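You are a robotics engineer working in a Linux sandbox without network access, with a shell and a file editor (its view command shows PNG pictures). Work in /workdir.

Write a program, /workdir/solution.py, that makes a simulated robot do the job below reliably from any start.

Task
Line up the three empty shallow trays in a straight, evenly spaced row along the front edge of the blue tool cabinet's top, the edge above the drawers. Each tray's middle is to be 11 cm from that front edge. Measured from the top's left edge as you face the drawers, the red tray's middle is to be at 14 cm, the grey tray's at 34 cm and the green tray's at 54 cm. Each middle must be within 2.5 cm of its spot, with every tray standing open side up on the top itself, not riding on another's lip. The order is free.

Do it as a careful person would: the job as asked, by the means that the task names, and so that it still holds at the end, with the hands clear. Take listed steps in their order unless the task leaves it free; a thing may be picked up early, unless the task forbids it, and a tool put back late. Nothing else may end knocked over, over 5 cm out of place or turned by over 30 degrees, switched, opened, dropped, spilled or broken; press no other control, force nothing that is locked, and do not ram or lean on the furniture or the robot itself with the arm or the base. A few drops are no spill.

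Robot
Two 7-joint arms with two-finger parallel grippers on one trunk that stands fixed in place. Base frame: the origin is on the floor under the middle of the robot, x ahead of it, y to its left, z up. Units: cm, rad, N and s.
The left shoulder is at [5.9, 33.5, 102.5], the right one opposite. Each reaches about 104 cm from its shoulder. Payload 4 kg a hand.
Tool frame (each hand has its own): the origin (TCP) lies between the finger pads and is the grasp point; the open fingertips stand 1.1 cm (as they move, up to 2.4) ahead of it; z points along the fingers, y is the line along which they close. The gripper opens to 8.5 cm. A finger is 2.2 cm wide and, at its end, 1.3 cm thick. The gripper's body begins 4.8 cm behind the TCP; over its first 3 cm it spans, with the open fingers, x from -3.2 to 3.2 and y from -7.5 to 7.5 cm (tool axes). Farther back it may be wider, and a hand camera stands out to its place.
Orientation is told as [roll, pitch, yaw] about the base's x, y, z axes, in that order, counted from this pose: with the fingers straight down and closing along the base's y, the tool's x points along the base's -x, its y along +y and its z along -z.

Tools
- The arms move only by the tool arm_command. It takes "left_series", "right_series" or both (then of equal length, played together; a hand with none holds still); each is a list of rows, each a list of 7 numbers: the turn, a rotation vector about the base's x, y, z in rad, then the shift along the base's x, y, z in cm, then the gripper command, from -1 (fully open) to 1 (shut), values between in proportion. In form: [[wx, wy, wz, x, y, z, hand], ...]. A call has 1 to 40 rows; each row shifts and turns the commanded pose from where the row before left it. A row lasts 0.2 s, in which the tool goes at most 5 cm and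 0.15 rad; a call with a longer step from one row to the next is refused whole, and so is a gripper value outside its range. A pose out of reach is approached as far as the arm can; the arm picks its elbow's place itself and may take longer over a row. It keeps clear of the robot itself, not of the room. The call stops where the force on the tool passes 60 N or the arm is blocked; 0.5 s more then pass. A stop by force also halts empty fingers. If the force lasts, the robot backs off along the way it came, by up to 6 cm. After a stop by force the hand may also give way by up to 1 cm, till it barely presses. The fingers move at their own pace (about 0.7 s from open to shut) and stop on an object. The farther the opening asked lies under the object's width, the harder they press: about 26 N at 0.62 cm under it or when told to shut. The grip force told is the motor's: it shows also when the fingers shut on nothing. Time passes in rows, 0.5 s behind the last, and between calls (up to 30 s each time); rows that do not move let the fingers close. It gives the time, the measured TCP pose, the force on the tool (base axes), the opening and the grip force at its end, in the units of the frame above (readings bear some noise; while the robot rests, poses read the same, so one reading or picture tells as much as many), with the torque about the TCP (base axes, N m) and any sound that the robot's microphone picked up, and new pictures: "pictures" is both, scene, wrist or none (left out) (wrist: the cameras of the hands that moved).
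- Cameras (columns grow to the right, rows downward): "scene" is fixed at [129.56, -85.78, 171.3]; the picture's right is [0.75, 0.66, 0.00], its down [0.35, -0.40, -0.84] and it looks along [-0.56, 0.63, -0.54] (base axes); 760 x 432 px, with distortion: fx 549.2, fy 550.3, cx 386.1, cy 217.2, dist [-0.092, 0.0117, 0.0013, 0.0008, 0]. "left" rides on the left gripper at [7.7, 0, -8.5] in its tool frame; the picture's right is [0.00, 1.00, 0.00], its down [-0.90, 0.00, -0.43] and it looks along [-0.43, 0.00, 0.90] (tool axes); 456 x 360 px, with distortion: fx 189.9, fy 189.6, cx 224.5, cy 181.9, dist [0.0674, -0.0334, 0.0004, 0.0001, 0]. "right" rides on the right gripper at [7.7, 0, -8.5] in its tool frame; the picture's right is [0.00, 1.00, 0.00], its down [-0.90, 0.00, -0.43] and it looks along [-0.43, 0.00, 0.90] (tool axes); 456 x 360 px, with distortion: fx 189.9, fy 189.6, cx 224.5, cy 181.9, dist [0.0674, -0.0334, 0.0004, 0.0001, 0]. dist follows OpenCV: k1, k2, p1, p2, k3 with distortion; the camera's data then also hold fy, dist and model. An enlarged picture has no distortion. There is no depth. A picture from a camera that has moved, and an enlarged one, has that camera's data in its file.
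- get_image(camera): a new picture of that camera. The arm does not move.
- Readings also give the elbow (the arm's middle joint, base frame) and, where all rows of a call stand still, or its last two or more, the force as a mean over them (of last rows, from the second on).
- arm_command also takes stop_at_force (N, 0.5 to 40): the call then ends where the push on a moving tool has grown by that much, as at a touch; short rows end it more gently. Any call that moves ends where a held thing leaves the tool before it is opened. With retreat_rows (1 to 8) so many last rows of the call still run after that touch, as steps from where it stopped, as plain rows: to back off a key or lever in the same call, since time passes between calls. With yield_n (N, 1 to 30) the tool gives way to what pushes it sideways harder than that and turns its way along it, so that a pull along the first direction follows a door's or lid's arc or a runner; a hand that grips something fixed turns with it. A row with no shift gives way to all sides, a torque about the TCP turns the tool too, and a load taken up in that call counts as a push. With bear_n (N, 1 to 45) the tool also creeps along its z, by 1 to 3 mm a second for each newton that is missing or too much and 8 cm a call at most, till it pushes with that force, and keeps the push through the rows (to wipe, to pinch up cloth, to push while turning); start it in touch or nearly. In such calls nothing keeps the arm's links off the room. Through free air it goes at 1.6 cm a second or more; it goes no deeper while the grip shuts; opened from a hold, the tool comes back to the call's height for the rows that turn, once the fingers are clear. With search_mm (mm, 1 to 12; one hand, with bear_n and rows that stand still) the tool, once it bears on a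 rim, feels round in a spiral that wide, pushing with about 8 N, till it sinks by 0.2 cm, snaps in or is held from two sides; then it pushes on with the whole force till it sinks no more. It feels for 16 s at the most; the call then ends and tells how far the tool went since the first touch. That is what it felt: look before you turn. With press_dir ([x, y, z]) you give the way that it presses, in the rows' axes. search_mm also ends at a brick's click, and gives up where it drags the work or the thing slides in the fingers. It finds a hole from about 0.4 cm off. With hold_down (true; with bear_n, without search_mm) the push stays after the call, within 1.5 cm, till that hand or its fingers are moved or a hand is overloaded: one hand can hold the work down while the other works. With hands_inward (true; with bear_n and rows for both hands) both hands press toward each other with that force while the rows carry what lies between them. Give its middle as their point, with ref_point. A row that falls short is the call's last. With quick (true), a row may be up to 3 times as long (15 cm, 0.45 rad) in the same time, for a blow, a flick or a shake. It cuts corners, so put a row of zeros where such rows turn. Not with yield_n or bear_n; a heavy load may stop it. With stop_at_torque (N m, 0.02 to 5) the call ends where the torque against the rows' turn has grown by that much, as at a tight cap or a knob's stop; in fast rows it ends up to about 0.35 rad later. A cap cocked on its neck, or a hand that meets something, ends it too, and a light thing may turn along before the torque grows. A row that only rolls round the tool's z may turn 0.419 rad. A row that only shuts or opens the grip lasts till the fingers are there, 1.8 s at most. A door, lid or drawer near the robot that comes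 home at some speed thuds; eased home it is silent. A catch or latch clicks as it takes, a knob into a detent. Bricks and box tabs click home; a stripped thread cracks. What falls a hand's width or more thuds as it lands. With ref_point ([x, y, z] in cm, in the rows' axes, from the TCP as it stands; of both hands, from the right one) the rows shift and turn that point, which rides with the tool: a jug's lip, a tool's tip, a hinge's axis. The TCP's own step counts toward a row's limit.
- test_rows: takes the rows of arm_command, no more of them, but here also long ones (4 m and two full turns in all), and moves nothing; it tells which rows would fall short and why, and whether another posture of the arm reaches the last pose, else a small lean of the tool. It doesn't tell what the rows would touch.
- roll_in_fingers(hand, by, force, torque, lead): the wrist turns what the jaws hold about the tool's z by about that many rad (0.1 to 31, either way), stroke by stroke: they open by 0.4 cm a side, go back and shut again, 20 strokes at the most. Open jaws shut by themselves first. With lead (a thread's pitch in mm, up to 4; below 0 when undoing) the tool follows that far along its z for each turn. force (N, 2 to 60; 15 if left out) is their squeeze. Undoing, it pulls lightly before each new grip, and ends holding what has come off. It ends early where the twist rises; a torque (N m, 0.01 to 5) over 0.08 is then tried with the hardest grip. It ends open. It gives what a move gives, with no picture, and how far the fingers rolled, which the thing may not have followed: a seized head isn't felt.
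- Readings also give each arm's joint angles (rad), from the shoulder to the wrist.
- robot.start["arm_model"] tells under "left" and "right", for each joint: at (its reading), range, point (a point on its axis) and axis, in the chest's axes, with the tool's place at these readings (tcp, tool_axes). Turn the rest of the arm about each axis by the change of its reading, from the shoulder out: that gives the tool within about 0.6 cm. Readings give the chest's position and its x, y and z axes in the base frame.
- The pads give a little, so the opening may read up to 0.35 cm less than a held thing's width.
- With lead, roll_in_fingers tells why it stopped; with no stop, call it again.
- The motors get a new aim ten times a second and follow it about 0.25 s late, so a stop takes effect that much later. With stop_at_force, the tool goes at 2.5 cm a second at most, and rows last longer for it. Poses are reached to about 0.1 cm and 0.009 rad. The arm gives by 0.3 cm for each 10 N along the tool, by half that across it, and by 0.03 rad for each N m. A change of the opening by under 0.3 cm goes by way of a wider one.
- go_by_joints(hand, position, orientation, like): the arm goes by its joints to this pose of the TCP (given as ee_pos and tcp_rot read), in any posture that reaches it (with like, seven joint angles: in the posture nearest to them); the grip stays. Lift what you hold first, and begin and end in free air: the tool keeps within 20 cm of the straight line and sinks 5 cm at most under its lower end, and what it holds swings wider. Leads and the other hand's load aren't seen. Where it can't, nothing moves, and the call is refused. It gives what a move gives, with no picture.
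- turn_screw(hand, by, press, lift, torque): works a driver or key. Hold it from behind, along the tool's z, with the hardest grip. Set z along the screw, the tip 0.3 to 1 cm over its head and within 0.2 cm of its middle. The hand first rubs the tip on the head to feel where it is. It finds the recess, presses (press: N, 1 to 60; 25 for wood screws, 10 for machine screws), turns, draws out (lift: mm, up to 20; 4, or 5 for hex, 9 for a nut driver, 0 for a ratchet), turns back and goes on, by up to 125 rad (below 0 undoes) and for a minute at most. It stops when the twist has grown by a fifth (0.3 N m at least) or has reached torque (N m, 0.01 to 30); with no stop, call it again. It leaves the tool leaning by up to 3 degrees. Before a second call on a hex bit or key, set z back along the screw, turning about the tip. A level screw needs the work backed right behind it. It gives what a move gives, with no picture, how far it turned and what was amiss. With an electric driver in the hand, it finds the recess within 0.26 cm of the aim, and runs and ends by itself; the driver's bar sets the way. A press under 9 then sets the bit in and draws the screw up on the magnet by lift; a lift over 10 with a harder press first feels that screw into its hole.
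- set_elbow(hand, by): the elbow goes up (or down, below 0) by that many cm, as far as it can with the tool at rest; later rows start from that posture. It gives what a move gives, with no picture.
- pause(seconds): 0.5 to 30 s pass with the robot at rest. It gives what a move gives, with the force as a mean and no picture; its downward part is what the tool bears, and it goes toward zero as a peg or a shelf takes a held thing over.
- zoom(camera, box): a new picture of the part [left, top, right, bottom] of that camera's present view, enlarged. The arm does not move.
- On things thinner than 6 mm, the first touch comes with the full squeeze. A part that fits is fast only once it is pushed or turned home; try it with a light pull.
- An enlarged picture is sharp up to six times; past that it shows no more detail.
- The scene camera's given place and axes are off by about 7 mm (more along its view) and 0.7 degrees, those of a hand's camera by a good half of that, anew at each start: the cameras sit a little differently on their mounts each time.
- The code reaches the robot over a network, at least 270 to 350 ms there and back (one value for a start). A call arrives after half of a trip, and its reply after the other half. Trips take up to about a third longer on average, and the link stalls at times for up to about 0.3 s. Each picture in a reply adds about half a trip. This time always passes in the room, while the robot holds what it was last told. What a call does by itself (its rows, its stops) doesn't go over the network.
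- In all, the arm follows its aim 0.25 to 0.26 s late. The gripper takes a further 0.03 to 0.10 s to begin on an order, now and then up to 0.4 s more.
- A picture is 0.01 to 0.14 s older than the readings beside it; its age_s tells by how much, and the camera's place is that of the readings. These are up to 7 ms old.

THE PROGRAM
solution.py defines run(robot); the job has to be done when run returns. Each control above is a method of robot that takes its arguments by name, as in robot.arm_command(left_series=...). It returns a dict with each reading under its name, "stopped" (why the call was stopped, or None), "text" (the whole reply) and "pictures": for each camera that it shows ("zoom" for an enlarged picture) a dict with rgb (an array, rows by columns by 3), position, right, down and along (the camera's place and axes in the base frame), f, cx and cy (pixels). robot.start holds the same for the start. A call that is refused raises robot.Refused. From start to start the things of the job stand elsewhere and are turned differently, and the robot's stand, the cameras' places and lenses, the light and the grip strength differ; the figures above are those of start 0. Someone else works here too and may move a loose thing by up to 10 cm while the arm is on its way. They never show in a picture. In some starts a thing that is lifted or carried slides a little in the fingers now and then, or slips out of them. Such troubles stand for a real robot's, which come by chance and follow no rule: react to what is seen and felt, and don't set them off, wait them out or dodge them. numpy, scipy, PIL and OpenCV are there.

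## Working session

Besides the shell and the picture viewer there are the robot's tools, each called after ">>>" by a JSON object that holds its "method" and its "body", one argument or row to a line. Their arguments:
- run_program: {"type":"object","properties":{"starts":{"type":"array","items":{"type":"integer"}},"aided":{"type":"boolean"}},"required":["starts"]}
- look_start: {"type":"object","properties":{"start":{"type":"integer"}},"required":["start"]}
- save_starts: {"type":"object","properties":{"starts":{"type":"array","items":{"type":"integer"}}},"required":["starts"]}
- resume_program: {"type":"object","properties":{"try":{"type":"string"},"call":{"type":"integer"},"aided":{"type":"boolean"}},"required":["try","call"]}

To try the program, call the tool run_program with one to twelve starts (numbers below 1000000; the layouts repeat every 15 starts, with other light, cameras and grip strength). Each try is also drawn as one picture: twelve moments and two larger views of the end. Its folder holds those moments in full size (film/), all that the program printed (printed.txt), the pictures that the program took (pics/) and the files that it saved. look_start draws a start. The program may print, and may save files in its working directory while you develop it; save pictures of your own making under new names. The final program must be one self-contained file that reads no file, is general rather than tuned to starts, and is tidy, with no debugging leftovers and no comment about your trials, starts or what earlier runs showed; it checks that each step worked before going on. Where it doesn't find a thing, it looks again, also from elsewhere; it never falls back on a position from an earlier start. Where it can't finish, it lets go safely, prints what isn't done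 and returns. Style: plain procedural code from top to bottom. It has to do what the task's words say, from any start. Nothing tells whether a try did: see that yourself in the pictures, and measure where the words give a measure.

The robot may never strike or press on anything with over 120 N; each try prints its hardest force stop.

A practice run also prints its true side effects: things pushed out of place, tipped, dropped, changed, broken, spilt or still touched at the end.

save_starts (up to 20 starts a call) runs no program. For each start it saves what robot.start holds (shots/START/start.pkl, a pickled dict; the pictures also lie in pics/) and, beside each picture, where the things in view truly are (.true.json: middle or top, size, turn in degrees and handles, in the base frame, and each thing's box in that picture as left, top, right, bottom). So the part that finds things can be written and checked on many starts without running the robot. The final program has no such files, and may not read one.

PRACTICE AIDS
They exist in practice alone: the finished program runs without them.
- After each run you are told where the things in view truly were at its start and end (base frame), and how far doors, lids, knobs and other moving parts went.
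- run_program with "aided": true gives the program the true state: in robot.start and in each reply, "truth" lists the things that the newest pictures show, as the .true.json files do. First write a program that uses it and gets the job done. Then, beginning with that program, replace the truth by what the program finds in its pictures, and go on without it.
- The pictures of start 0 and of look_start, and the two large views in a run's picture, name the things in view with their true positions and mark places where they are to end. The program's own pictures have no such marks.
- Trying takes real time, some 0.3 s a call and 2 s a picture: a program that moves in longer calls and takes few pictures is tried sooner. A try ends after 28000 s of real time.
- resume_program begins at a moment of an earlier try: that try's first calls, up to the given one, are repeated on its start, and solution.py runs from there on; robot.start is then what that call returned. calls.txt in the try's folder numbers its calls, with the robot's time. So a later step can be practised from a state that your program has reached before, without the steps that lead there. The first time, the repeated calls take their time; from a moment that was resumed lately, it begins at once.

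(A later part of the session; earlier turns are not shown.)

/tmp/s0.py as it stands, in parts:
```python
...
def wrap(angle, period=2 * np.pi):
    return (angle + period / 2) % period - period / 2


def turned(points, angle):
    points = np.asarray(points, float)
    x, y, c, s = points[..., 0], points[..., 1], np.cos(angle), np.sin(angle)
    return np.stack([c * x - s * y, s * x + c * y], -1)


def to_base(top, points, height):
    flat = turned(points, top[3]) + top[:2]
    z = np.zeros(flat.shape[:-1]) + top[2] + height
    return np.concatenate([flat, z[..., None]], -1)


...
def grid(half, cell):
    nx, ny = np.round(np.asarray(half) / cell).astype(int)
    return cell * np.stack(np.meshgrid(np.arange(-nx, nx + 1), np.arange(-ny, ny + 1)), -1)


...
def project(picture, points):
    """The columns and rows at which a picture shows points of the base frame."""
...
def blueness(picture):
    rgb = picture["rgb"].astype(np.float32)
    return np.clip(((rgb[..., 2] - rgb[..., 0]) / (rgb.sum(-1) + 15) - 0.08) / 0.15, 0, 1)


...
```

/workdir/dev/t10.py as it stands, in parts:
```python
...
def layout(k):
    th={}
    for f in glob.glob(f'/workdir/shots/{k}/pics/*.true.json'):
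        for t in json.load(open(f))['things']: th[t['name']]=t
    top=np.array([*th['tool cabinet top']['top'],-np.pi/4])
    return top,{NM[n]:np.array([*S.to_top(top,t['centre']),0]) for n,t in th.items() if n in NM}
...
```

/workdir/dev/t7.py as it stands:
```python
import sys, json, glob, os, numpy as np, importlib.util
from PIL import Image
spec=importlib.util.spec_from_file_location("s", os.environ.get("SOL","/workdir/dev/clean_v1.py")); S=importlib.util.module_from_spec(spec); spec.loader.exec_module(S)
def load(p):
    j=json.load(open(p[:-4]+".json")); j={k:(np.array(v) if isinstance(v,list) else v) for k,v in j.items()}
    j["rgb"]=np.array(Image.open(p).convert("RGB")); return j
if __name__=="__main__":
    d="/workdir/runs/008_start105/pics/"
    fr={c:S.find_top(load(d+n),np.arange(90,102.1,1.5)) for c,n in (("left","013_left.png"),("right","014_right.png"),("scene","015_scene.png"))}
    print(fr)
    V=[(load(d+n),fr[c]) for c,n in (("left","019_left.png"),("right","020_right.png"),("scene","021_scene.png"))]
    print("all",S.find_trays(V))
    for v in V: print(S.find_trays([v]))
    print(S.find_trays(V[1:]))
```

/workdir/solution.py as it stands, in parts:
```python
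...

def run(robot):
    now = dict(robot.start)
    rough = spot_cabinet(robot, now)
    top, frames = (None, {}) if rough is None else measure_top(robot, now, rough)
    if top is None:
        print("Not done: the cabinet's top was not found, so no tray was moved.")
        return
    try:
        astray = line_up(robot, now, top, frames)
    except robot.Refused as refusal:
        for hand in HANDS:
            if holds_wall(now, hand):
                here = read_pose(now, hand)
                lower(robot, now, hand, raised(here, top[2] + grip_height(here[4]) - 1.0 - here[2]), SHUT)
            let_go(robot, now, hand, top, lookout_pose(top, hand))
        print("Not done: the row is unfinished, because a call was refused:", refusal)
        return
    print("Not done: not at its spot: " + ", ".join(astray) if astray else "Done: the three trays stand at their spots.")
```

>>> {"method": "run_program", "body": {
  "starts": [105,121,122,123,124,125]
}}

```text
start 105: the program ran to its end; ended at 135 s after 65 calls; force stops 0; side effects: none; picture: runs/009_start105/film.png
truly, at the start (base frame, cm): reject tray middle [62.4, -3.4, 97.6], turned -45.0 degrees; tool cabinet top top [67.5, 3.8, 96.0], turned -45.0 degrees; blanks tray middle [75.0, 3.8, 97.6], turned -45.0 degrees; finished parts tray middle [52.3, 23.3, 97.6], turned -45.0 degrees; top tool cabinet drawer middle [59.7, -3.9, 84.1], slid to 0.0 (shut 0.0, open 37.5)
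truly, at the end (base frame, cm): reject tray middle [44.9, 8.9, 97.6], turned -45.0 degrees; tool cabinet top top [67.5, 3.8, 96.0], turned -45.0 degrees; blanks tray middle [59.0, -5.2, 97.6], turned -45.0 degrees; finished parts tray middle [73.2, -18.8, 97.6], turned -45.0 degrees
truly, parts that move: top tool cabinet drawer slides from 0 (shut) to 375 (open) mm: 0 at the start, 0 to 0 on the way, 0 at the end; second tool cabinet drawer slides from 0 (shut) to 375 (open) mm: 0 at the start, 0 to 0 on the way, 0 at the end; third tool cabinet drawer slides from 0 (shut) to 375 (open) mm: 0 at the start, 0 to 0 on the way, 0 at the end
Seen: green 9.2 from the left, 26.0 from the front, grey 39.0 from the left, 28.5 from the front, red 35.0 from the left, 14.5 from the front
The red tray, left hand: set down
Seen: green 9.2 from the left, 26.0 from the front, grey 39.0 from the left, 28.2 from the front, red 14.0 from the left, 11.2 from the front
The grey tray, left hand: set down
Seen: green 9.2 from the left, 26.0 from the front, grey 34.0 from the left, 11.0 from the front, red 14.0 from the left, 11.2 from the front
The green tray, right hand: set down
Seen: green 54.0 from the left, 11.2 from the front, grey 34.0 from the left, 11.0 from the front, red 14.0 from the left, 11.0 from the front
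Done: the three trays stand at their spots.

start 121: the program ran to its end; ended at 152 s after 76 calls; force stops 0; side effects: none; picture: runs/009_start121/film.png
truly, at the start (base frame, cm): reject tray middle [65.4, -4.9, 97.6], turned -45.0 degrees; tool cabinet top top [71.0, 0.3, 96.0], turned -45.0 degrees; blanks tray middle [78.5, -0.3, 97.6], turned -45.0 degrees; finished parts tray middle [59.0, 23.7, 97.6], turned -45.0 degrees; top tool cabinet drawer middle [63.3, -7.4, 84.1], slid to 0.0 (shut 0.0, open 37.5)
truly, at the end (base frame, cm): reject tray middle [48.4, 5.3, 97.6], turned -45.0 degrees; tool cabinet top top [71.0, 0.3, 96.0], turned -45.0 degrees; blanks tray middle [62.4, -8.9, 97.6], turned -46.0 degrees; finished parts tray middle [76.3, -22.9, 97.6], turned -46.0 degrees
truly, parts that move: top tool cabinet drawer slides from 0 (shut) to 375 (open) mm: 0 at the start, 0 to 0 on the way, 0 at the end; second tool cabinet drawer slides from 0 (shut) to 375 (open) mm: 0 at the start, 0 to 0 on the way, 0 at the end; third tool cabinet drawer slides from 0 (shut) to 375 (open) mm: 0 at the start, 0 to 0 on the way, 0 at the end
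Seen: green 9.0 from the left, 31.5 from the front, grey 39.0 from the left, 28.2 from the front, red 33.2 from the left, 15.5 from the front
The red tray, left hand: set down
Seen: green 9.0 from the left, 31.5 from the front, grey 39.2 from the left, 28.2 from the front, red 14.5 from the left, 10.8 from the front
The grey tray, left hand: set down
Seen: green 9.0 from the left, 31.5 from the front, grey 34.0 from the left, 10.5 from the front, red 14.5 from the left, 10.8 from the front
The green tray, right hand: something seems to have been moved
Seen: green 11.8 from the left, 27.0 from the front, grey 34.0 from the left, 10.5 from the front, red 14.5 from the left, 10.8 from the front
The green tray, left hand: set down
Seen: green 53.8 from the left, 10.5 from the front, grey 34.0 from the left, 10.5 from the front, red 14.2 from the left, 10.8 from the front
Done: the three trays stand at their spots.

start 122: the program ran to its end; ended at 140 s after 64 calls; force stops 0; side effects: none; picture: runs/009_start122/film.png
truly, at the start (base frame, cm): reject tray middle [60.7, -4.5, 97.6], turned -45.0 degrees; tool cabinet top top [67.5, 3.8, 96.0], turned -45.0 degrees; blanks tray middle [76.0, 7.0, 97.6], turned -45.0 degrees; finished parts tray middle [59.5, 19.0, 97.6], turned -45.0 degrees; top tool cabinet drawer middle [59.7, -3.9, 84.1], slid to 0.0 (shut 0.0, open 37.5)
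truly, at the end (base frame, cm): reject tray middle [44.7, 8.9, 97.6], turned -45.0 degrees; tool cabinet top top [67.5, 3.8, 96.0], turned -45.0 degrees; blanks tray middle [59.1, -5.2, 97.6], turned -45.0 degrees; finished parts tray middle [73.4, -18.4, 97.6], turned -45.0 degrees
truly, parts that move: top tool cabinet drawer slides from 0 (shut) to 375 (open) mm: 0 at the start, 0 to 0 on the way, 0 at the end; second tool cabinet drawer slides from 0 (shut) to 375 (open) mm: 0 at the start, 0 to 0 on the way, 0 at the end; third tool cabinet drawer slides from 0 (shut) to 375 (open) mm: 0 at the start, 0 to 0 on the way, 0 at the end
Seen: green 17.6 from the left, 28.2 from the front, grey 37.5 from the left, 31.5 from the front, red 35.0 from the left, 12.5 from the front
The red tray, left hand: set down
Seen: green 17.3 from the left, 28.2 from the front, grey 37.5 from the left, 31.5 from the front, red 14.0 from the left, 11.0 from the front
The grey tray, left hand: set down
Seen: green 17.6 from the left, 28.2 from the front, grey 34.0 from the left, 11.0 from the front, red 14.0 from the left, 11.0 from the front
The green tray, right hand: set down
Seen: green 53.5 from the left, 11.8 from the front, grey 34.0 from the left, 11.0 from the front, red 14.0 from the left, 11.0 from the front
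Done: the three trays stand at their spots.

start 123: the program ran to its end; ended at 154 s after 76 calls; force stops 0; side effects: none; picture: runs/009_start123/film.png
truly, at the start (base frame, cm): reject tray middle [64.3, -3.5, 97.6], turned -45.0 degrees; tool cabinet top top [71.0, 0.3, 96.0], turned -45.0 degrees; blanks tray middle [78.6, 8.1, 97.6], turned -45.0 degrees; finished parts tray middle [64.1, 17.6, 97.6], turned -45.0 degrees
truly, at the end (base frame, cm): reject tray middle [48.2, 5.6, 97.6], turned -45.0 degrees; tool cabinet top top [71.0, 0.3, 96.0], turned -45.0 degrees; blanks tray middle [62.4, -8.6, 97.6], turned -45.0 degrees; finished parts tray middle [76.7, -22.4, 97.6], turned -45.0 degrees
truly, parts that move: top tool cabinet drawer slides from 0 (shut) to 375 (open) mm: 0 at the start, 0 to 0 on the way, 0 at the end; second tool cabinet drawer slides from 0 (shut) to 375 (open) mm: 0 at the start, 0 to 0 on the way, 0 at the end; third tool cabinet drawer slides from 0 (shut) to 375 (open) mm: 0 at the start, 0 to 0 on the way, 0 at the end
Seen: green 17.0 from the left, 30.4 from the front, grey 34.0 from the left, 33.8 from the front, red 32.0 from the left, 15.8 from the front
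The red tray, left hand: something seems to have been moved
Seen: green 17.0 from the left, 30.4 from the front, grey 33.8 from the left, 33.8 from the front, red 38.2 from the left, 13.0 from the front
The red tray, left hand: set down
Seen: green 17.0 from the left, 30.4 from the front, grey 33.8 from the left, 34.2 from the front, red 14.2 from the left, 11.2 from the front
The grey tray, left hand: set down
Seen: green 17.0 from the left, 30.5 from the front, grey 33.8 from the left, 11.0 from the front, red 14.2 from the left, 11.0 from the front
The green tray, right hand: set down
Seen: green 53.8 from the left, 11.2 from the front, grey 34.0 from the left, 11.0 from the front, red 14.5 from the left, 11.0 from the front
Done: the three trays stand at their spots.

start 124: the program ran to its end; ended at 133 s after 64 calls; force stops 0; side effects: none; picture: runs/009_start124/film.png
truly, at the start (base frame, cm): reject tray middle [64.3, -3.5, 97.6], turned -45.0 degrees; tool cabinet top top [71.0, 0.3, 96.0], turned -45.0 degrees; blanks tray middle [76.3, 5.1, 97.6], turned -45.0 degrees; finished parts tray middle [60.2, 15.5, 97.6], turned -45.0 degrees; top tool cabinet drawer middle [63.3, -7.4, 84.1], slid to 0.0 (shut 0.0, open 37.5)
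truly, at the end (base frame, cm): reject tray middle [48.7, 5.5, 97.6], turned -45.0 degrees; tool cabinet top top [71.0, 0.3, 96.0], turned -45.0 degrees; blanks tray middle [62.6, -8.6, 97.6], turned -45.0 degrees; finished parts tray middle [76.7, -22.0, 97.6], turned -45.0 degrees
truly, parts that move: top tool cabinet drawer slides from 0 (shut) to 375 (open) mm: 0 at the start, 0 to 0 on the way, 0 at the end; second tool cabinet drawer slides from 0 (shut) to 375 (open) mm: 0 at the start, 0 to 0 on the way, 0 at the end; third tool cabinet drawer slides from 0 (shut) to 375 (open) mm: 0 at the start, 0 to 0 on the way, 0 at the end
Seen: green 15.2 from the left, 26.0 from the front, grey 34.0 from the left, 30.2 from the front, red 31.5 from the left, 15.8 from the front
The red tray, left hand: set down
Seen: green 15.0 from the left, 26.2 from the front, grey 34.0 from the left, 30.0 from the front, red 14.2 from the left, 11.0 from the front
The grey tray, left hand: set down
Seen: green 15.1 from the left, 26.1 from the front, grey 34.0 from the left, 11.0 from the front, red 14.0 from the left, 11.0 from the front
The green tray, right hand: set down
Seen: green 53.2 from the left, 11.5 from the front, grey 34.0 from the left, 11.0 from the front, red 14.0 from the left, 11.0 from the front
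Done: the three trays stand at their spots.

start 125: the program ran to its end; ended at 136 s after 64 calls; force stops 0; side effects: none; picture: runs/009_start125/film.png
truly, at the start (base frame, cm): reject tray middle [72.8, -1.1, 97.6], turned -45.0 degrees; tool cabinet top top [74.5, 3.8, 96.0], turned -45.0 degrees; blanks tray middle [84.1, 7.8, 97.6], turned -45.0 degrees; finished parts tray middle [66.5, 17.8, 97.6], turned -45.0 degrees; top tool cabinet drawer middle [66.8, -3.9, 84.1], slid to 0.0 (shut 0.0, open 37.5)
truly, at the end (base frame, cm): reject tray middle [52.0, 9.1, 97.6], turned -45.0 degrees; tool cabinet top top [74.5, 3.8, 96.0], turned -45.0 degrees; blanks tray middle [65.9, -4.9, 97.6], turned -45.0 degrees; finished parts tray middle [80.2, -19.0, 97.6], turned -45.0 degrees
truly, parts that move: top tool cabinet drawer slides from 0 (shut) to 375 (open) mm: 0 at the start, 0 to 0 on the way, 0 at the end; second tool cabinet drawer slides from 0 (shut) to 375 (open) mm: 0 at the start, 0 to 0 on the way, 0 at the end; third tool cabinet drawer slides from 0 (shut) to 375 (open) mm: 0 at the start, 0 to 0 on the way, 0 at the end
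Seen: green 18.2 from the left, 27.2 from the front, grey 38.0 from the left, 32.8 from the front, red 36.0 from the left, 18.5 from the front
The red tray, left hand: set down
Seen: green 18.2 from the left, 27.2 from the front, grey 38.0 from the left, 32.8 from the front, red 14.2 from the left, 11.2 from the front
The grey tray, left hand: set down
Seen: green 18.5 from the left, 27.2 from the front, grey 33.5 from the left, 11.0 from the front, red 14.2 from the left, 11.0 from the front
The green tray, right hand: set down
Seen: green 53.8 from the left, 11.0 from the front, grey 33.5 from the left, 11.0 from the front, red 14.2 from the left, 11.0 from the front
Done: the three trays stand at their spots.
```

```bash
cd /workdir && cat > dev/t13.py <<'EOF'
import sys; sys.path.insert(0,'/workdir/dev')
from t10 import *
for k in range(15):
    top,b=layout(k); print(k,top[:2],{n:p[:2] for n,p in b.items()})
EOF
python3 dev/t13.py | sed 's/array//g'
cat > dev/mkdebug.py <<'EOF'
import sys
s=open(sys.argv[1]).read()
s=s.replace("def run(robot):","def run_(robot):")
s+='''

class Spy:
    def __init__(self, robot):
        self.robot, self.log = robot, []
    def __getattr__(self, k):
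        a = getattr(self.robot, k)
        if k in ("start", "Refused"):
            return a
        def f(**kw):
            r = a(**kw)
            self.log.append((k, kw, {x: y for x, y in r.items() if x != "pictures"}))
            return r
        return f


def run(robot):
    import pickle
    spy = Spy(robot)
    try:
        run_(spy)
    finally:
        pickle.dump(({x: y for x, y in robot.start.items() if x != "pictures"}, spy.log), open("log.pkl", "wb"))
'''
open('solution.py','w').write(s)
EOF
python3 dev/mkdebug.py dev/clean_v2.py
```

```text
0 [67.5  3.8] {'red': ([ 1.5, -8.7]), 'grey': ([5.3, 5.3]), 'green': ([-24.5,   3. ])}
1 [71.   0.3] {'red': ([-0.3, -7.6]), 'grey': ([5.7, 4.9]), 'green': ([-25. ,   8.1])}
2 [67.5  3.8] {'red': ([  1.1, -10.7]), 'grey': ([3.7, 8.3]), 'green': ([-16.4,   5.1])}
3 [71.   0.3] {'red': ([-2.1, -7.4]), 'grey': ([-0.1, 10.9]), 'green': ([-17.1,   7.4])}
4 [71.   0.3] {'red': ([-2.1, -7.4]), 'grey': ([0.4, 7.1]), 'green': ([-18.4,   3.1])}
5 [74.5  3.8] {'red': ([ 2.3, -4.7]), 'grey': ([4. , 9.6]), 'green': ([-15.6,   4.2])}
6 [71.   0.3] {'red': ([-2.1, -8.6]), 'grey': ([ 0.2, 10.7]), 'green': ([-19.9,   7.1])}
7 [67.5  3.8] {'red': ([-1.6, -9.8]), 'grey': ([0.5, 7.3]), 'green': ([-23.6,   4.1])}
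8 [71.   0.3] {'red': ([ -0.6, -10.1]), 'grey': ([1.2, 5.3]), 'green': ([-19.5,   4.4])}
9 [67.5  3.8] {'red': ([ 0.9, -7.4]), 'grey': ([3.3, 8.3]), 'green': ([-16.7,   7.8])}
10 [74.5 -3.3] {'red': ([-1.9, -3.5]), 'grey': ([5.4, 9.3]), 'green': ([-20.8,   7.4])}
11 [67.5  3.8] {'red': ([-2.1, -7.4]), 'grey': ([4.8, 7.5]), 'green': ([-20.6,   8. ])}
12 [74.5 -3.3] {'red': ([ 0.7, -4.8]), 'grey': ([4. , 9.6]), 'green': ([-20.5,   5.2])}
13 [67.5 -3.3] {'red': ([-2.8, -9.3]), 'grey': ([1.6, 8.1]), 'green': ([-14.8,   4.7])}
14 [71.   0.3] {'red': ([ 1.2, -9.3]), 'grey': ([3.4, 3.5]), 'green': ([-18.5,   4.4])}
```

>>> {"method": "run_program", "body": {
  "starts": [133,130,132,129]
}}

```text
start 133: the program ran to its end; ended at 184 s after 99 calls; force stops 0; side effects: none; picture: runs/010_start133/film.png
truly, at the start (base frame, cm): reject tray middle [58.9, -7.9, 97.6], turned -45.0 degrees; tool cabinet top top [67.5, -3.3, 96.0], turned -45.0 degrees; blanks tray middle [74.4, 1.3, 97.6], turned -45.0 degrees; finished parts tray middle [60.3, 10.5, 97.6], turned -45.0 degrees; top tool cabinet drawer middle [59.7, -11.0, 84.1], slid to 0.0 (shut 0.0, open 37.5)
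truly, at the end (base frame, cm): reject tray middle [44.7, 2.4, 97.6], turned -45.0 degrees; tool cabinet top top [67.5, -3.3, 96.0], turned -45.0 degrees; blanks tray middle [58.6, -11.6, 97.6], turned -45.0 degrees; finished parts tray middle [73.2, -25.5, 97.6], turned -45.0 degrees
truly, parts that move: top tool cabinet drawer slides from 0 (shut) to 375 (open) mm: 0 at the start, 0 to 0 on the way, 0 at the end; second tool cabinet drawer slides from 0 (shut) to 375 (open) mm: 0 at the start, 0 to 0 on the way, 0 at the end; third tool cabinet drawer slides from 0 (shut) to 375 (open) mm: 0 at the start, 0 to 0 on the way, 0 at the end
Seen: green 19.3 from the left, 27.7 from the front, grey 35.9 from the left, 31.2 from the front, red 31.5 from the left, 13.8 from the front
The red tray, left hand: set down
Seen: green 19.3 from the left, 27.7 from the front, grey 36.0 from the left, 31.0 from the front, red 14.0 from the left, 11.2 from the front
The grey tray, left hand: it slipped out of the fingers
Seen: green 19.3 from the left, 27.7 from the front, grey 36.2 from the left, 30.5 from the front, red 13.8 from the left, 11.2 from the front
The grey tray, left hand: it slipped out of the fingers
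Seen: green 19.6 from the left, 27.7 from the front, grey 39.1 from the left, 26.4 from the front, red 14.2 from the left, 11.2 from the front
The grey tray, right hand: set down
Seen: green 19.6 from the left, 27.7 from the front, grey 33.8 from the left, 11.0 from the front, red 14.2 from the left, 11.2 from the front
The green tray, right hand: set down
Seen: green 53.8 from the left, 11.5 from the front, grey 33.8 from the left, 11.0 from the front, red 14.2 from the left, 11.2 from the front
Done: the three trays stand at their spots.

start 130: the program ran to its end; ended at 129 s after 64 calls; force stops 0; side effects: none; picture: runs/010_start130/film.png
truly, at the start (base frame, cm): reject tray middle [70.7, -4.4, 97.6], turned -45.0 degrees; tool cabinet top top [74.5, -3.3, 96.0], turned -45.0 degrees; blanks tray middle [84.9, -0.6, 97.6], turned -45.0 degrees; finished parts tray middle [65.0, 16.6, 97.6], turned -45.0 degrees
truly, at the end (base frame, cm): reject tray middle [52.3, 1.7, 97.6], turned -45.0 degrees; tool cabinet top top [74.5, -3.3, 96.0], turned -45.0 degrees; blanks tray middle [66.4, -12.0, 97.6], turned -45.0 degrees; finished parts tray middle [80.3, -25.9, 97.6], turned -45.0 degrees
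truly, parts that move: top tool cabinet drawer slides from 0 (shut) to 375 (open) mm: 0 at the start, 0 to 0 on the way, 0 at the end; second tool cabinet drawer slides from 0 (shut) to 375 (open) mm: 0 at the start, 0 to 0 on the way, 0 at the end; third tool cabinet drawer slides from 0 (shut) to 375 (open) mm: 0 at the start, 0 to 0 on the way, 0 at the end
Seen: green 12.8 from the left, 30.8 from the front, grey 39.0 from the left, 32.5 from the front, red 31.8 from the left, 19.5 from the front
The red tray, left hand: set down
Seen: green 12.7 from the left, 30.5 from the front, grey 39.0 from the left, 32.8 from the front, red 14.5 from the left, 11.2 from the front
The grey tray, left hand: set down
Seen: green 12.7 from the left, 30.5 from the front, grey 34.0 from the left, 11.2 from the front, red 14.5 from the left, 11.2 from the front
The green tray, right hand: it slipped out on the way down
Seen: green 53.5 from the left, 11.2 from the front, grey 34.0 from the left, 11.2 from the front, red 14.5 from the left, 11.2 from the front
Done: the three trays stand at their spots.

start 132: the program ran to its end; ended at 148 s after 73 calls; force stops 0; side effects: none; picture: runs/010_start132/film.png
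truly, at the start (base frame, cm): reject tray middle [71.6, -7.2, 97.6], turned -45.0 degrees; tool cabinet top top [74.5, -3.3, 96.0], turned -45.0 degrees; blanks tray middle [84.1, 0.7, 97.6], turned -45.0 degrees; finished parts tray middle [63.7, 14.9, 97.6], turned -45.0 degrees; top tool cabinet drawer middle [66.8, -11.0, 84.1], slid to 0.0 (shut 0.0, open 37.5)
truly, at the end (base frame, cm): reject tray middle [51.7, 2.2, 97.6], turned -45.0 degrees; tool cabinet top top [74.5, -3.3, 96.0], turned -45.0 degrees; blanks tray middle [65.7, -11.7, 97.6], turned -45.0 degrees; finished parts tray middle [80.5, -25.7, 97.6], turned -45.0 degrees
truly, parts that move: top tool cabinet drawer slides from 0 (shut) to 375 (open) mm: 0 at the start, 0 to 0 on the way, 0 at the end; second tool cabinet drawer slides from 0 (shut) to 375 (open) mm: 0 at the start, 0 to 0 on the way, 0 at the end; third tool cabinet drawer slides from 0 (shut) to 375 (open) mm: 0 at the start, 0 to 0 on the way, 0 at the end
Seen: green 13.0 from the left, 28.2 from the front, grey 38.0 from the left, 32.8 from the front, red 34.8 from the left, 18.2 from the front
The red tray, right hand: set down
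Seen: green 13.0 from the left, 28.2 from the front, grey 38.0 from the left, 32.8 from the front, red 13.5 from the left, 11.2 from the front
The grey tray, left hand: something seems to have been moved
Seen: green 13.2 from the left, 28.2 from the front, grey 37.9 from the left, 32.6 from the front, red 14.0 from the left, 11.2 from the front
The grey tray, left hand: set down
Seen: green 13.0 from the left, 28.2 from the front, grey 33.8 from the left, 11.0 from the front, red 14.0 from the left, 11.2 from the front
The green tray, right hand: set down
Seen: green 54.0 from the left, 11.2 from the front, grey 33.8 from the left, 11.0 from the front, red 14.0 from the left, 11.2 from the front
Done: the three trays stand at their spots.

start 129: the program ran to its end; ended at 263 s after 146 calls; force stops 0; side effects: none; picture: runs/010_start129/film.png
truly, at the start (base frame, cm): reject tray middle [62.9, -2.1, 97.6], turned -45.0 degrees; tool cabinet top top [67.5, 3.8, 96.0], turned -45.0 degrees; blanks tray middle [75.7, 7.4, 97.6], turned -45.0 degrees; finished parts tray middle [61.2, 21.1, 97.6], turned -45.0 degrees; top tool cabinet drawer middle [59.7, -3.9, 84.1], slid to 0.0 (shut 0.0, open 37.5)
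truly, at the end (base frame, cm): reject tray middle [44.9, 9.7, 97.6], turned -45.0 degrees; tool cabinet top top [67.5, 3.8, 96.0], turned -45.0 degrees; blanks tray middle [59.3, -4.8, 97.6], turned -45.0 degrees; finished parts tray middle [73.1, -19.2, 97.6], turned -45.0 degrees
truly, parts that move: top tool cabinet drawer slides from 0 (shut) to 375 (open) mm: 0 at the start, 0 to 0 on the way, 0 at the end; second tool cabinet drawer slides from 0 (shut) to 375 (open) mm: 0 at the start, 0 to 0 on the way, 0 at the end; third tool cabinet drawer slides from 0 (shut) to 375 (open) mm: 0 at the start, 0 to 0 on the way, 0 at the end
Seen: green 17.0 from the left, 31.0 from the front, grey 37.0 from the left, 31.6 from the front, red 34.8 from the left, 15.8 from the front
The red tray, left hand: something seems to have been moved
Seen: green 17.0 from the left, 31.0 from the front, grey 37.0 from the left, 31.5 from the front, red 27.2 from the left, 17.0 from the front
The red tray, left hand: it slipped out of the fingers
Seen: green 17.0 from the left, 31.0 from the front, grey 37.0 from the left, 31.6 from the front, red 27.2 from the left, 17.0 from the front
The red tray, right hand: it slipped out of the fingers
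Seen: green 17.0 from the left, 31.0 from the front, grey 37.0 from the left, 31.5 from the front, red 27.0 from the left, 17.0 from the front
The red tray, right hand: set down
Seen: green 17.0 from the left, 30.8 from the front, grey 37.0 from the left, 31.6 from the front, red 13.8 from the left, 11.2 from the front
The grey tray, left hand: set down
Seen: green 17.0 from the left, 31.0 from the front, grey 34.0 from the left, 11.5 from the front, red 13.8 from the left, 11.2 from the front
The green tray, right hand: it slipped out of the fingers
Seen: green 16.2 from the left, 31.0 from the front, grey 34.0 from the left, 11.5 from the front, red 13.8 from the left, 11.2 from the front
The green tray, left hand: it slipped out of the fingers
Seen: green 42.2 from the left, 26.8 from the front, grey 34.1 from the left, 11.2 from the front, red 13.8 from the left, 11.2 from the front
The green tray, left hand: set down
Seen: green 54.2 from the left, 10.8 from the front, grey 34.0 from the left, 11.2 from the front, red 13.8 from the left, 11.2 from the front
Done: the three trays stand at their spots.
```

```bash
cd /workdir && cat > dev/t14.py <<'EOF'
import pickle,sys,numpy as np
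for d in sys.argv[1:]:
    st,log=pickle.load(open(d+'/log.pkl','rb')); print(d)
    for i,(k,kw,r) in enumerate(log):
        if k!='arm_command': continue
        h='left' if 'left_series' in kw else 'right'; rows=np.array(kw[h+'_series'])
        if rows[0,6]==1.0:
            print(' ',i+1,h,len(rows),rows[:,3:6].sum(0).round(1),'t',r['time_s'],'w',r[h+'_width'],'gf',r[h+'_grasp_force'],'z',r[h+'_ee_pos'][2],'tq',r[h+'_wrist_torque'],(r['stopped'] or '')[:60])
EOF
python3 dev/t14.py runs/010_start129 runs/010_start133 runs/010_start130
```

```text
runs/010_start129
  32 left 1 [ 0.  -0.1  0. ] t 61.6 w 0.27 gf 18.2 z 99.36 tq [-0.05, -0.02, 0.01] 
  33 left 5 [-0.   0.1  4. ] t 63.5 w 0.0 gf 18.4 z 103.43 tq [0.01, -0.05, 0.01] 
  34 left 12 [-13.5   5.1  -0.1] t 64.5 w 0.0 gf 18.3 z 103.4 tq [0.01, 0.0, -0.01] stopped in row 1 (left hand): the held thing left the tool; 
  49 right 1 [-0. -0.  0.] t 89.0 w 0.34 gf 18.8 z 99.36 tq [0.0, 0.0, 0.02] 
  50 right 5 [0. 0. 4.] t 90.8 w 0.01 gf 18.5 z 103.48 tq [0.0, -0.01, 0.02] 
  51 right 12 [-13.6   5.3  -0.1] t 91.8 w 0.01 gf 18.5 z 103.51 tq [-0.01, 0.0, 0.0] stopped in row 1 (right hand): the held thing left the tool;
  66 right 1 [ 0.  0. -0.] t 115.9 w 0.33 gf 18.2 z 99.38 tq [0.0, -0.02, 0.01] 
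  67 right 5 [ 0.1 -0.   4. ] t 117.8 w 0.3 gf 18.2 z 103.32 tq [-0.05, -0.03, 0.0] 
  68 right 11 [-13.4   5.    0.1] t 120.9 w 0.3 gf 17.9 z 103.46 tq [-0.04, -0.04, -0.04] 
  69 right 13 [ 0.   0.  -5.1] t 124.3 w 0.3 gf 18.3 z 99.42 tq [0.01, -0.02, 0.03] stopped in row 13 (right hand): the force on the tool change
  84 left 1 [0.  0.1 0.1] t 148.7 w 0.34 gf 18.3 z 99.47 tq [-0.01, 0.07, 0.03] 
  85 left 4 [ 0.  -0.1  4. ] t 150.4 w 0.26 gf 17.9 z 103.42 tq [-0.03, 0.02, 0.0] 
  86 left 16 [-16.8 -12.3   0. ] t 154.5 w 0.26 gf 18.3 z 103.49 tq [0.0, 0.04, 0.01] 
  87 left 13 [ 0.   0.  -5.1] t 157.9 w 0.26 gf 18.3 z 99.39 tq [0.1, 0.08, 0.03] stopped in row 13 (left hand): the force on the tool changed
  102 right 1 [0.1 0.1 0. ] t 183.3 w 0.34 gf 18.4 z 99.43 tq [-0.03, -0.04, 0.0] 
  103 right 4 [-0.  -0.1  3.9] t 185.0 w 0.01 gf 18.8 z 103.39 tq [0.03, -0.04, -0.03] 
  104 right 33 [ 11.8 -40.4  -0. ] t 186.0 w 0.01 gf 18.9 z 103.36 tq [-0.03, 0.01, -0.03] stopped in row 1 (right hand): the held thing left the tool;
  119 left 1 [0.  0.  0.1] t 209.3 w 0.29 gf 18.5 z 99.3 tq [0.01, 0.06, 0.02] 
  120 left 4 [ 0.1 -0.1  4. ] t 210.9 w 0.26 gf 18.4 z 103.25 tq [-0.03, 0.03, -0.04] 
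  121 left 34 [ 12.4 -40.9   0. ] t 216.2 w 0.0 gf 19.0 z 103.3 tq [0.08, -0.08, 0.11] stopped in row 23 (left hand): the held thing left the tool;
  136 left 1 [0.1 0.1 0.1] t 241.9 w 0.31 gf 18.8 z 99.31 tq [0.04, -0.04, 0.0] 
  137 left 4 [-0.   0.   3.9] t 243.6 w 0.27 gf 17.9 z 103.35 tq [0.04, -0.01, -0.02] 
  138 left 18 [ -3.  -19.4  -0.1] t 248.1 w 0.27 gf 18.5 z 103.12 tq [-0.03, 0.03, -0.01] 
  139 left 13 [ 0.   0.  -4.9] t 251.6 w 0.27 gf 18.4 z 99.28 tq [-0.01, 0.1, -0.02] stopped in row 13 (left hand): the force on the tool changed
runs/010_start133
  18 left 1 [-0.  -0.1  0. ] t 39.1 w 0.27 gf 17.3 z 99.37 tq [-0.03, 0.03, 0.0] 
  19 left 5 [ 0.1 -0.   4. ] t 40.9 w 0.27 gf 17.3 z 103.54 tq [-0.02, 0.04, -0.01] 
  20 left 14 [-14.3  10.5  -0.2] t 44.6 w 0.27 gf 16.8 z 103.44 tq [0.0, 0.02, 0.02] 
  21 left 13 [ 0.  0. -5.] t 47.1 w 0.27 gf 17.9 z 100.92 tq [-0.07, -0.07, 0.0] stopped in row 8 (left hand): the force on the tool changed 
  22 left 7 [-0.1  0.1 -2.5] t 48.5 w 0.27 gf 18.0 z 100.93 tq [-0.02, -0.05, 0.02] stopped in row 2 (left hand): the force on the tool changed 
  37 left 1 [ 0.  -0.   0.1] t 73.1 w 0.29 gf 17.5 z 99.48 tq [0.01, 0.0, 0.03] 
  38 left 4 [-0.1 -0.2  4. ] t 74.7 w 0.03 gf 17.5 z 103.52 tq [-0.03, 0.01, -0.02] 
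  39 left 17 [-15.6 -12.7  -0.1] t 75.7 w 0.03 gf 17.7 z 103.57 tq [0.05, 0.02, 0.01] stopped in row 1 (left hand): the held thing left the tool; 
  54 left 1 [-0. -0.  0.] t 100.9 w 0.28 gf 17.1 z 99.36 tq [-0.05, -0.05, 0.0] 
  55 left 5 [-0.   0.1  4. ] t 102.8 w 0.28 gf 17.5 z 103.35 tq [0.02, -0.05, -0.01] 
  56 left 16 [-15.4 -12.2   0. ] t 105.5 w 0.01 gf 17.1 z 103.31 tq [0.15, -0.05, 0.07] stopped in row 10 (left hand): the held thing left the tool;
  71 right 1 [ 0.1  0.1 -0. ] t 129.8 w 0.29 gf 17.4 z 99.43 tq [-0.06, 0.06, -0.02] 
  72 right 5 [-0.2 -0.1  4. ] t 131.7 w 0.25 gf 17.5 z 103.34 tq [0.06, 0.06, 0.0] 
  73 right 13 [-14.5  -7.1   0.1] t 135.1 w 0.25 gf 17.3 z 103.39 tq [0.03, 0.05, -0.02] 
  74 right 13 [ 0.  0. -5.] t 138.5 w 0.25 gf 17.4 z 99.45 tq [0.05, 0.0, 0.04] stopped in row 13 (right hand): the force on the tool change
  89 right 1 [-0. -0.  0.] t 162.4 w 0.29 gf 17.6 z 99.37 tq [0.02, 0.02, 0.02] 
  90 right 5 [ 0.1 -0.1  4.1] t 164.3 w 0.29 gf 17.2 z 103.52 tq [0.02, 0.06, 0.02] 
  91 right 32 [ 12.8 -36.   -0.1] t 171.5 w 0.29 gf 17.3 z 103.57 tq [0.01, 0.04, -0.02] 
  92 right 13 [ 0.   0.  -5.1] t 174.9 w 0.29 gf 17.2 z 99.38 tq [0.02, 0.0, 0.04] stopped in row 13 (right hand): the force on the tool change
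runs/010_start130
  18 left 1 [-0.   0.1 -0.1] t 40.4 w 0.27 gf 33.3 z 99.35 tq [-0.01, 0.03, -0.02] 
  19 left 5 [ 0.1 -0.4  4.1] t 42.2 w 0.27 gf 33.0 z 103.43 tq [-0.02, 0.04, 0.01] 
  20 left 14 [-18.6   6.4   0. ] t 45.9 w 0.27 gf 32.4 z 103.45 tq [-0.03, 0.03, 0.02] 
  21 left 13 [ 0.  0. -5.] t 49.4 w 0.27 gf 33.3 z 99.28 tq [0.0, 0.04, 0.02] stopped in row 13 (left hand): the force on the tool changed
  36 left 1 [ 0.1  0.1 -0. ] t 74.8 w 0.28 gf 33.2 z 99.23 tq [-0.09, -0.1, -0.04] 
  37 left 5 [-0.2 -0.1  4. ] t 76.6 w 0.28 gf 32.8 z 103.29 tq [-0.02, 0.01, 0.0] 
  38 left 16 [-18.9 -11.8  -0. ] t 80.6 w 0.28 gf 33.2 z 103.13 tq [-0.03, 0.03, 0.03] 
  39 left 13 [ 0.   0.  -4.9] t 83.8 w 0.28 gf 33.5 z 99.78 tq [0.0, 0.0, 0.01] stopped in row 12 (left hand): the force on the tool changed
  54 right 1 [ 0.1  0.1 -0. ] t 109.5 w 0.3 gf 32.9 z 99.43 tq [-0.01, 0.01, 0.01] 
  55 right 4 [-0.  -0.   3.9] t 111.2 w 0.3 gf 33.6 z 103.41 tq [0.03, 0.05, -0.03] 
  56 right 36 [ 15.6 -42.8  -0. ] t 119.3 w 0.2 gf 1.4 z 103.46 tq [0.0, -0.02, -0.03] 
  57 right 13 [ 0.   0.  -5.1] t 120.5 w 0.0 gf 29.3 z 103.41 tq [0.02, 0.02, 0.03] stopped in row 2 (right hand): the held thing left the tool;
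```

```bash
cd /workdir && cat > dev/t15.py <<'EOF'
import pickle,sys,numpy as np
from scipy.spatial.transform import Rotation as R
sys.path.insert(0,'/workdir/dev')
from t10 import layout,S
np.set_printoptions(precision=1,suppress=True,linewidth=200)
def fk(m,q,chest):
    P=np.array(m['point'],float); A=np.array(m['axis'],float); T=np.array(m['tcp'],float); ax=np.array(m['tool_axes'],float)
    pts=np.vstack([P,T,T+7.7*ax[0]-8.5*ax[2]]); A=A.copy()
    for j in range(7):
        r=R.from_rotvec(A[j]*(q[j]-m['at'][j])); pts[j+1:]=pts[j]+r.apply(pts[j+1:]-pts[j]); A[j+1:]=r.apply(A[j+1:]) if j<6 else A[j+1:]
    return pts+chest
def seg(a,b): 
    t=np.linspace(0,1,12)[:,None]; return a+(b-a)*t
for d in sys.argv[1:]:
    st,log=pickle.load(open(d+'/log.pkl','rb')); k=int(d.split('start')[1])%15; top,_=layout(k)
    chest=np.array(st['chest position']); q={h:np.array(st[h+'_joint angles']) for h in S.HANDS}
    out={h:{'v':(-99,),'x':(99,),'z':(999,)} for h in S.HANDS}; gap=(99,)
    for i,(c,kw,r) in enumerate(log):
        if 'left_joint angles' not in r: continue
        q2={h:np.array(r[h+'_joint angles']) for h in S.HANDS}
        for t in np.linspace(0,1,15):
            L={}
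            for h in S.HANDS:
                dq=q2[h]-q[h]; dq[[0,2,4,6]]=S.wrap(dq[[0,2,4,6]])
                p=fk(st['arm_model'][h],q[h]+t*dq,chest)
                L[h]=np.vstack([seg(p[1],p[3]),seg(p[3],p[5]),seg(p[5],p[7]),p[8:9]])
                uv=S.turned(L[h][:,:2]-top[:2],-top[3]); o=out[h]
                j=uv[:,1].argmax(); o['v']=max(o['v'],(round(uv[j,1],1),i+1,c,j,round(L[h][j,2])))
                j=L[h][:,0].argmin(); o['x']=min(o['x'],(round(L[h][j,0],1),i+1,c,j))
                m=(np.abs(uv)<[40,29]).all(1); m[30:36]=False
                if m.any(): z=np.where(m,L[h][:,2],999); j=z.argmin(); o['z']=min(o['z'],(round(z[j],1),i+1,c,j))
            D=np.linalg.norm(L['left'][:,None]-L['right'][None],axis=-1); gap=min(gap,(round(D.min(),1),i+1,c))
        q=q2
    print(d,top[:2],'arms',gap)
    for h in out: print('  ',h,str(out[h]).replace('np.float64','').replace('np.int64',''))
EOF
python3 dev/t15.py runs/010_start*
```

```text
runs/010_start129 [67.5  3.8] arms (np.float64(19.2), 96, 'arm_command')
   left {'v': ((9.3), 137, 'arm_command', (23), 124), 'x': ((-11.5), 143, 'go_by_joints', (11)), 'z': ((109.2), 30, 'arm_command', (36))}
   right {'v': ((9.2), 107, 'arm_command', (36), 115), 'x': ((-0.4), 55, 'go_by_joints', (11)), 'z': ((109.2), 64, 'arm_command', (36))}
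runs/010_start130 [74.5 -3.3] arms (np.float64(15.7), 48, 'arm_command')
   left {'v': ((5.2), 30, 'arm_command', (35), 116), 'x': ((-6.3), 43, 'go_by_joints', (12)), 'z': ((110.1), 16, 'arm_command', (36))}
   right {'v': ((8.3), 55, 'arm_command', (36), 113), 'x': ((6.0), 56, 'arm_command', (0)), 'z': ((110.2), 52, 'arm_command', (36))}
runs/010_start132 [74.5 -3.3] arms (np.float64(16.0), 57, 'arm_command')
   left {'v': ((4.9), 42, 'arm_command', (35), 113), 'x': ((-6.6), 37, 'go_by_joints', (11)), 'z': ((110.2), 43, 'arm_command', (36))}
   right {'v': ((5.9), 65, 'arm_command', (36), 115), 'x': ((5.8), 2, 'go_by_joints', (0)), 'z': ((109.3), 16, 'arm_command', (36))}
runs/010_start133 [67.5 -3.3] arms (np.float64(21.9), 90, 'arm_command')
   left {'v': ((12.9), 52, 'arm_command', (23), 128), 'x': ((-13.1), 60, 'go_by_joints', (11)), 'z': ((109.3), 16, 'arm_command', (36))}
   right {'v': ((7.0), 90, 'arm_command', (36), 114), 'x': ((1.0), 78, 'go_by_joints', (11)), 'z': ((110.0), 87, 'arm_command', (36))}
```

```bash
cd /workdir && cat > dev/t16.py <<'EOF'
import sys; sys.path.insert(0,'/workdir/dev')
from t10 import *
import cv2
for d in sorted(sum([glob.glob(a) for a in sys.argv[1:]],[])):
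    top,_=layout(int(d.split('start')[1])%15)
    P=sorted(glob.glob(d+'/pics/*.png'))[-3:]
    l,r=load(P[0]),load(P[1])
    face=S.grid((22,8),1.0)
    pts=S.to_base(top,face*[1,0]-[0,23],face[...,1]-14)
    a=cv2.remap(S.blueness(r),*S.project(r,pts),cv2.INTER_LINEAR).mean()
    face=S.grid((4,8),1.0)
    pts=S.to_base(top,face[...,::-1]*[0,1]-[34,0],face[...,1]-14)
    b=cv2.remap(S.blueness(l),*S.project(l,pts),cv2.INTER_LINEAR).mean()
    print(d[9:],round(float(a),2),round(float(b),2),end=' | ')
EOF
python3 dev/t16.py 'runs/00[789]_start*' 'runs/01*_start*'
```

```text
start0 0.0 1.0 | start10 0.0 0.88 | start5 0.0 0.78 | start105 0.0 0.07 | start106 0.0 0.25 | start110 0.0 0.74 | start112 0.0 1.0 | start105 0.0 0.07 | start121 0.0 0.58 | start122 0.0 0.58 | start123 0.0 0.73 | start124 0.0 0.74 | start125 0.0 0.15 | start129 0.0 0.36 | start130 0.0 0.99 | start132 0.0 0.59 | start133 0.0 0.98 | 
```

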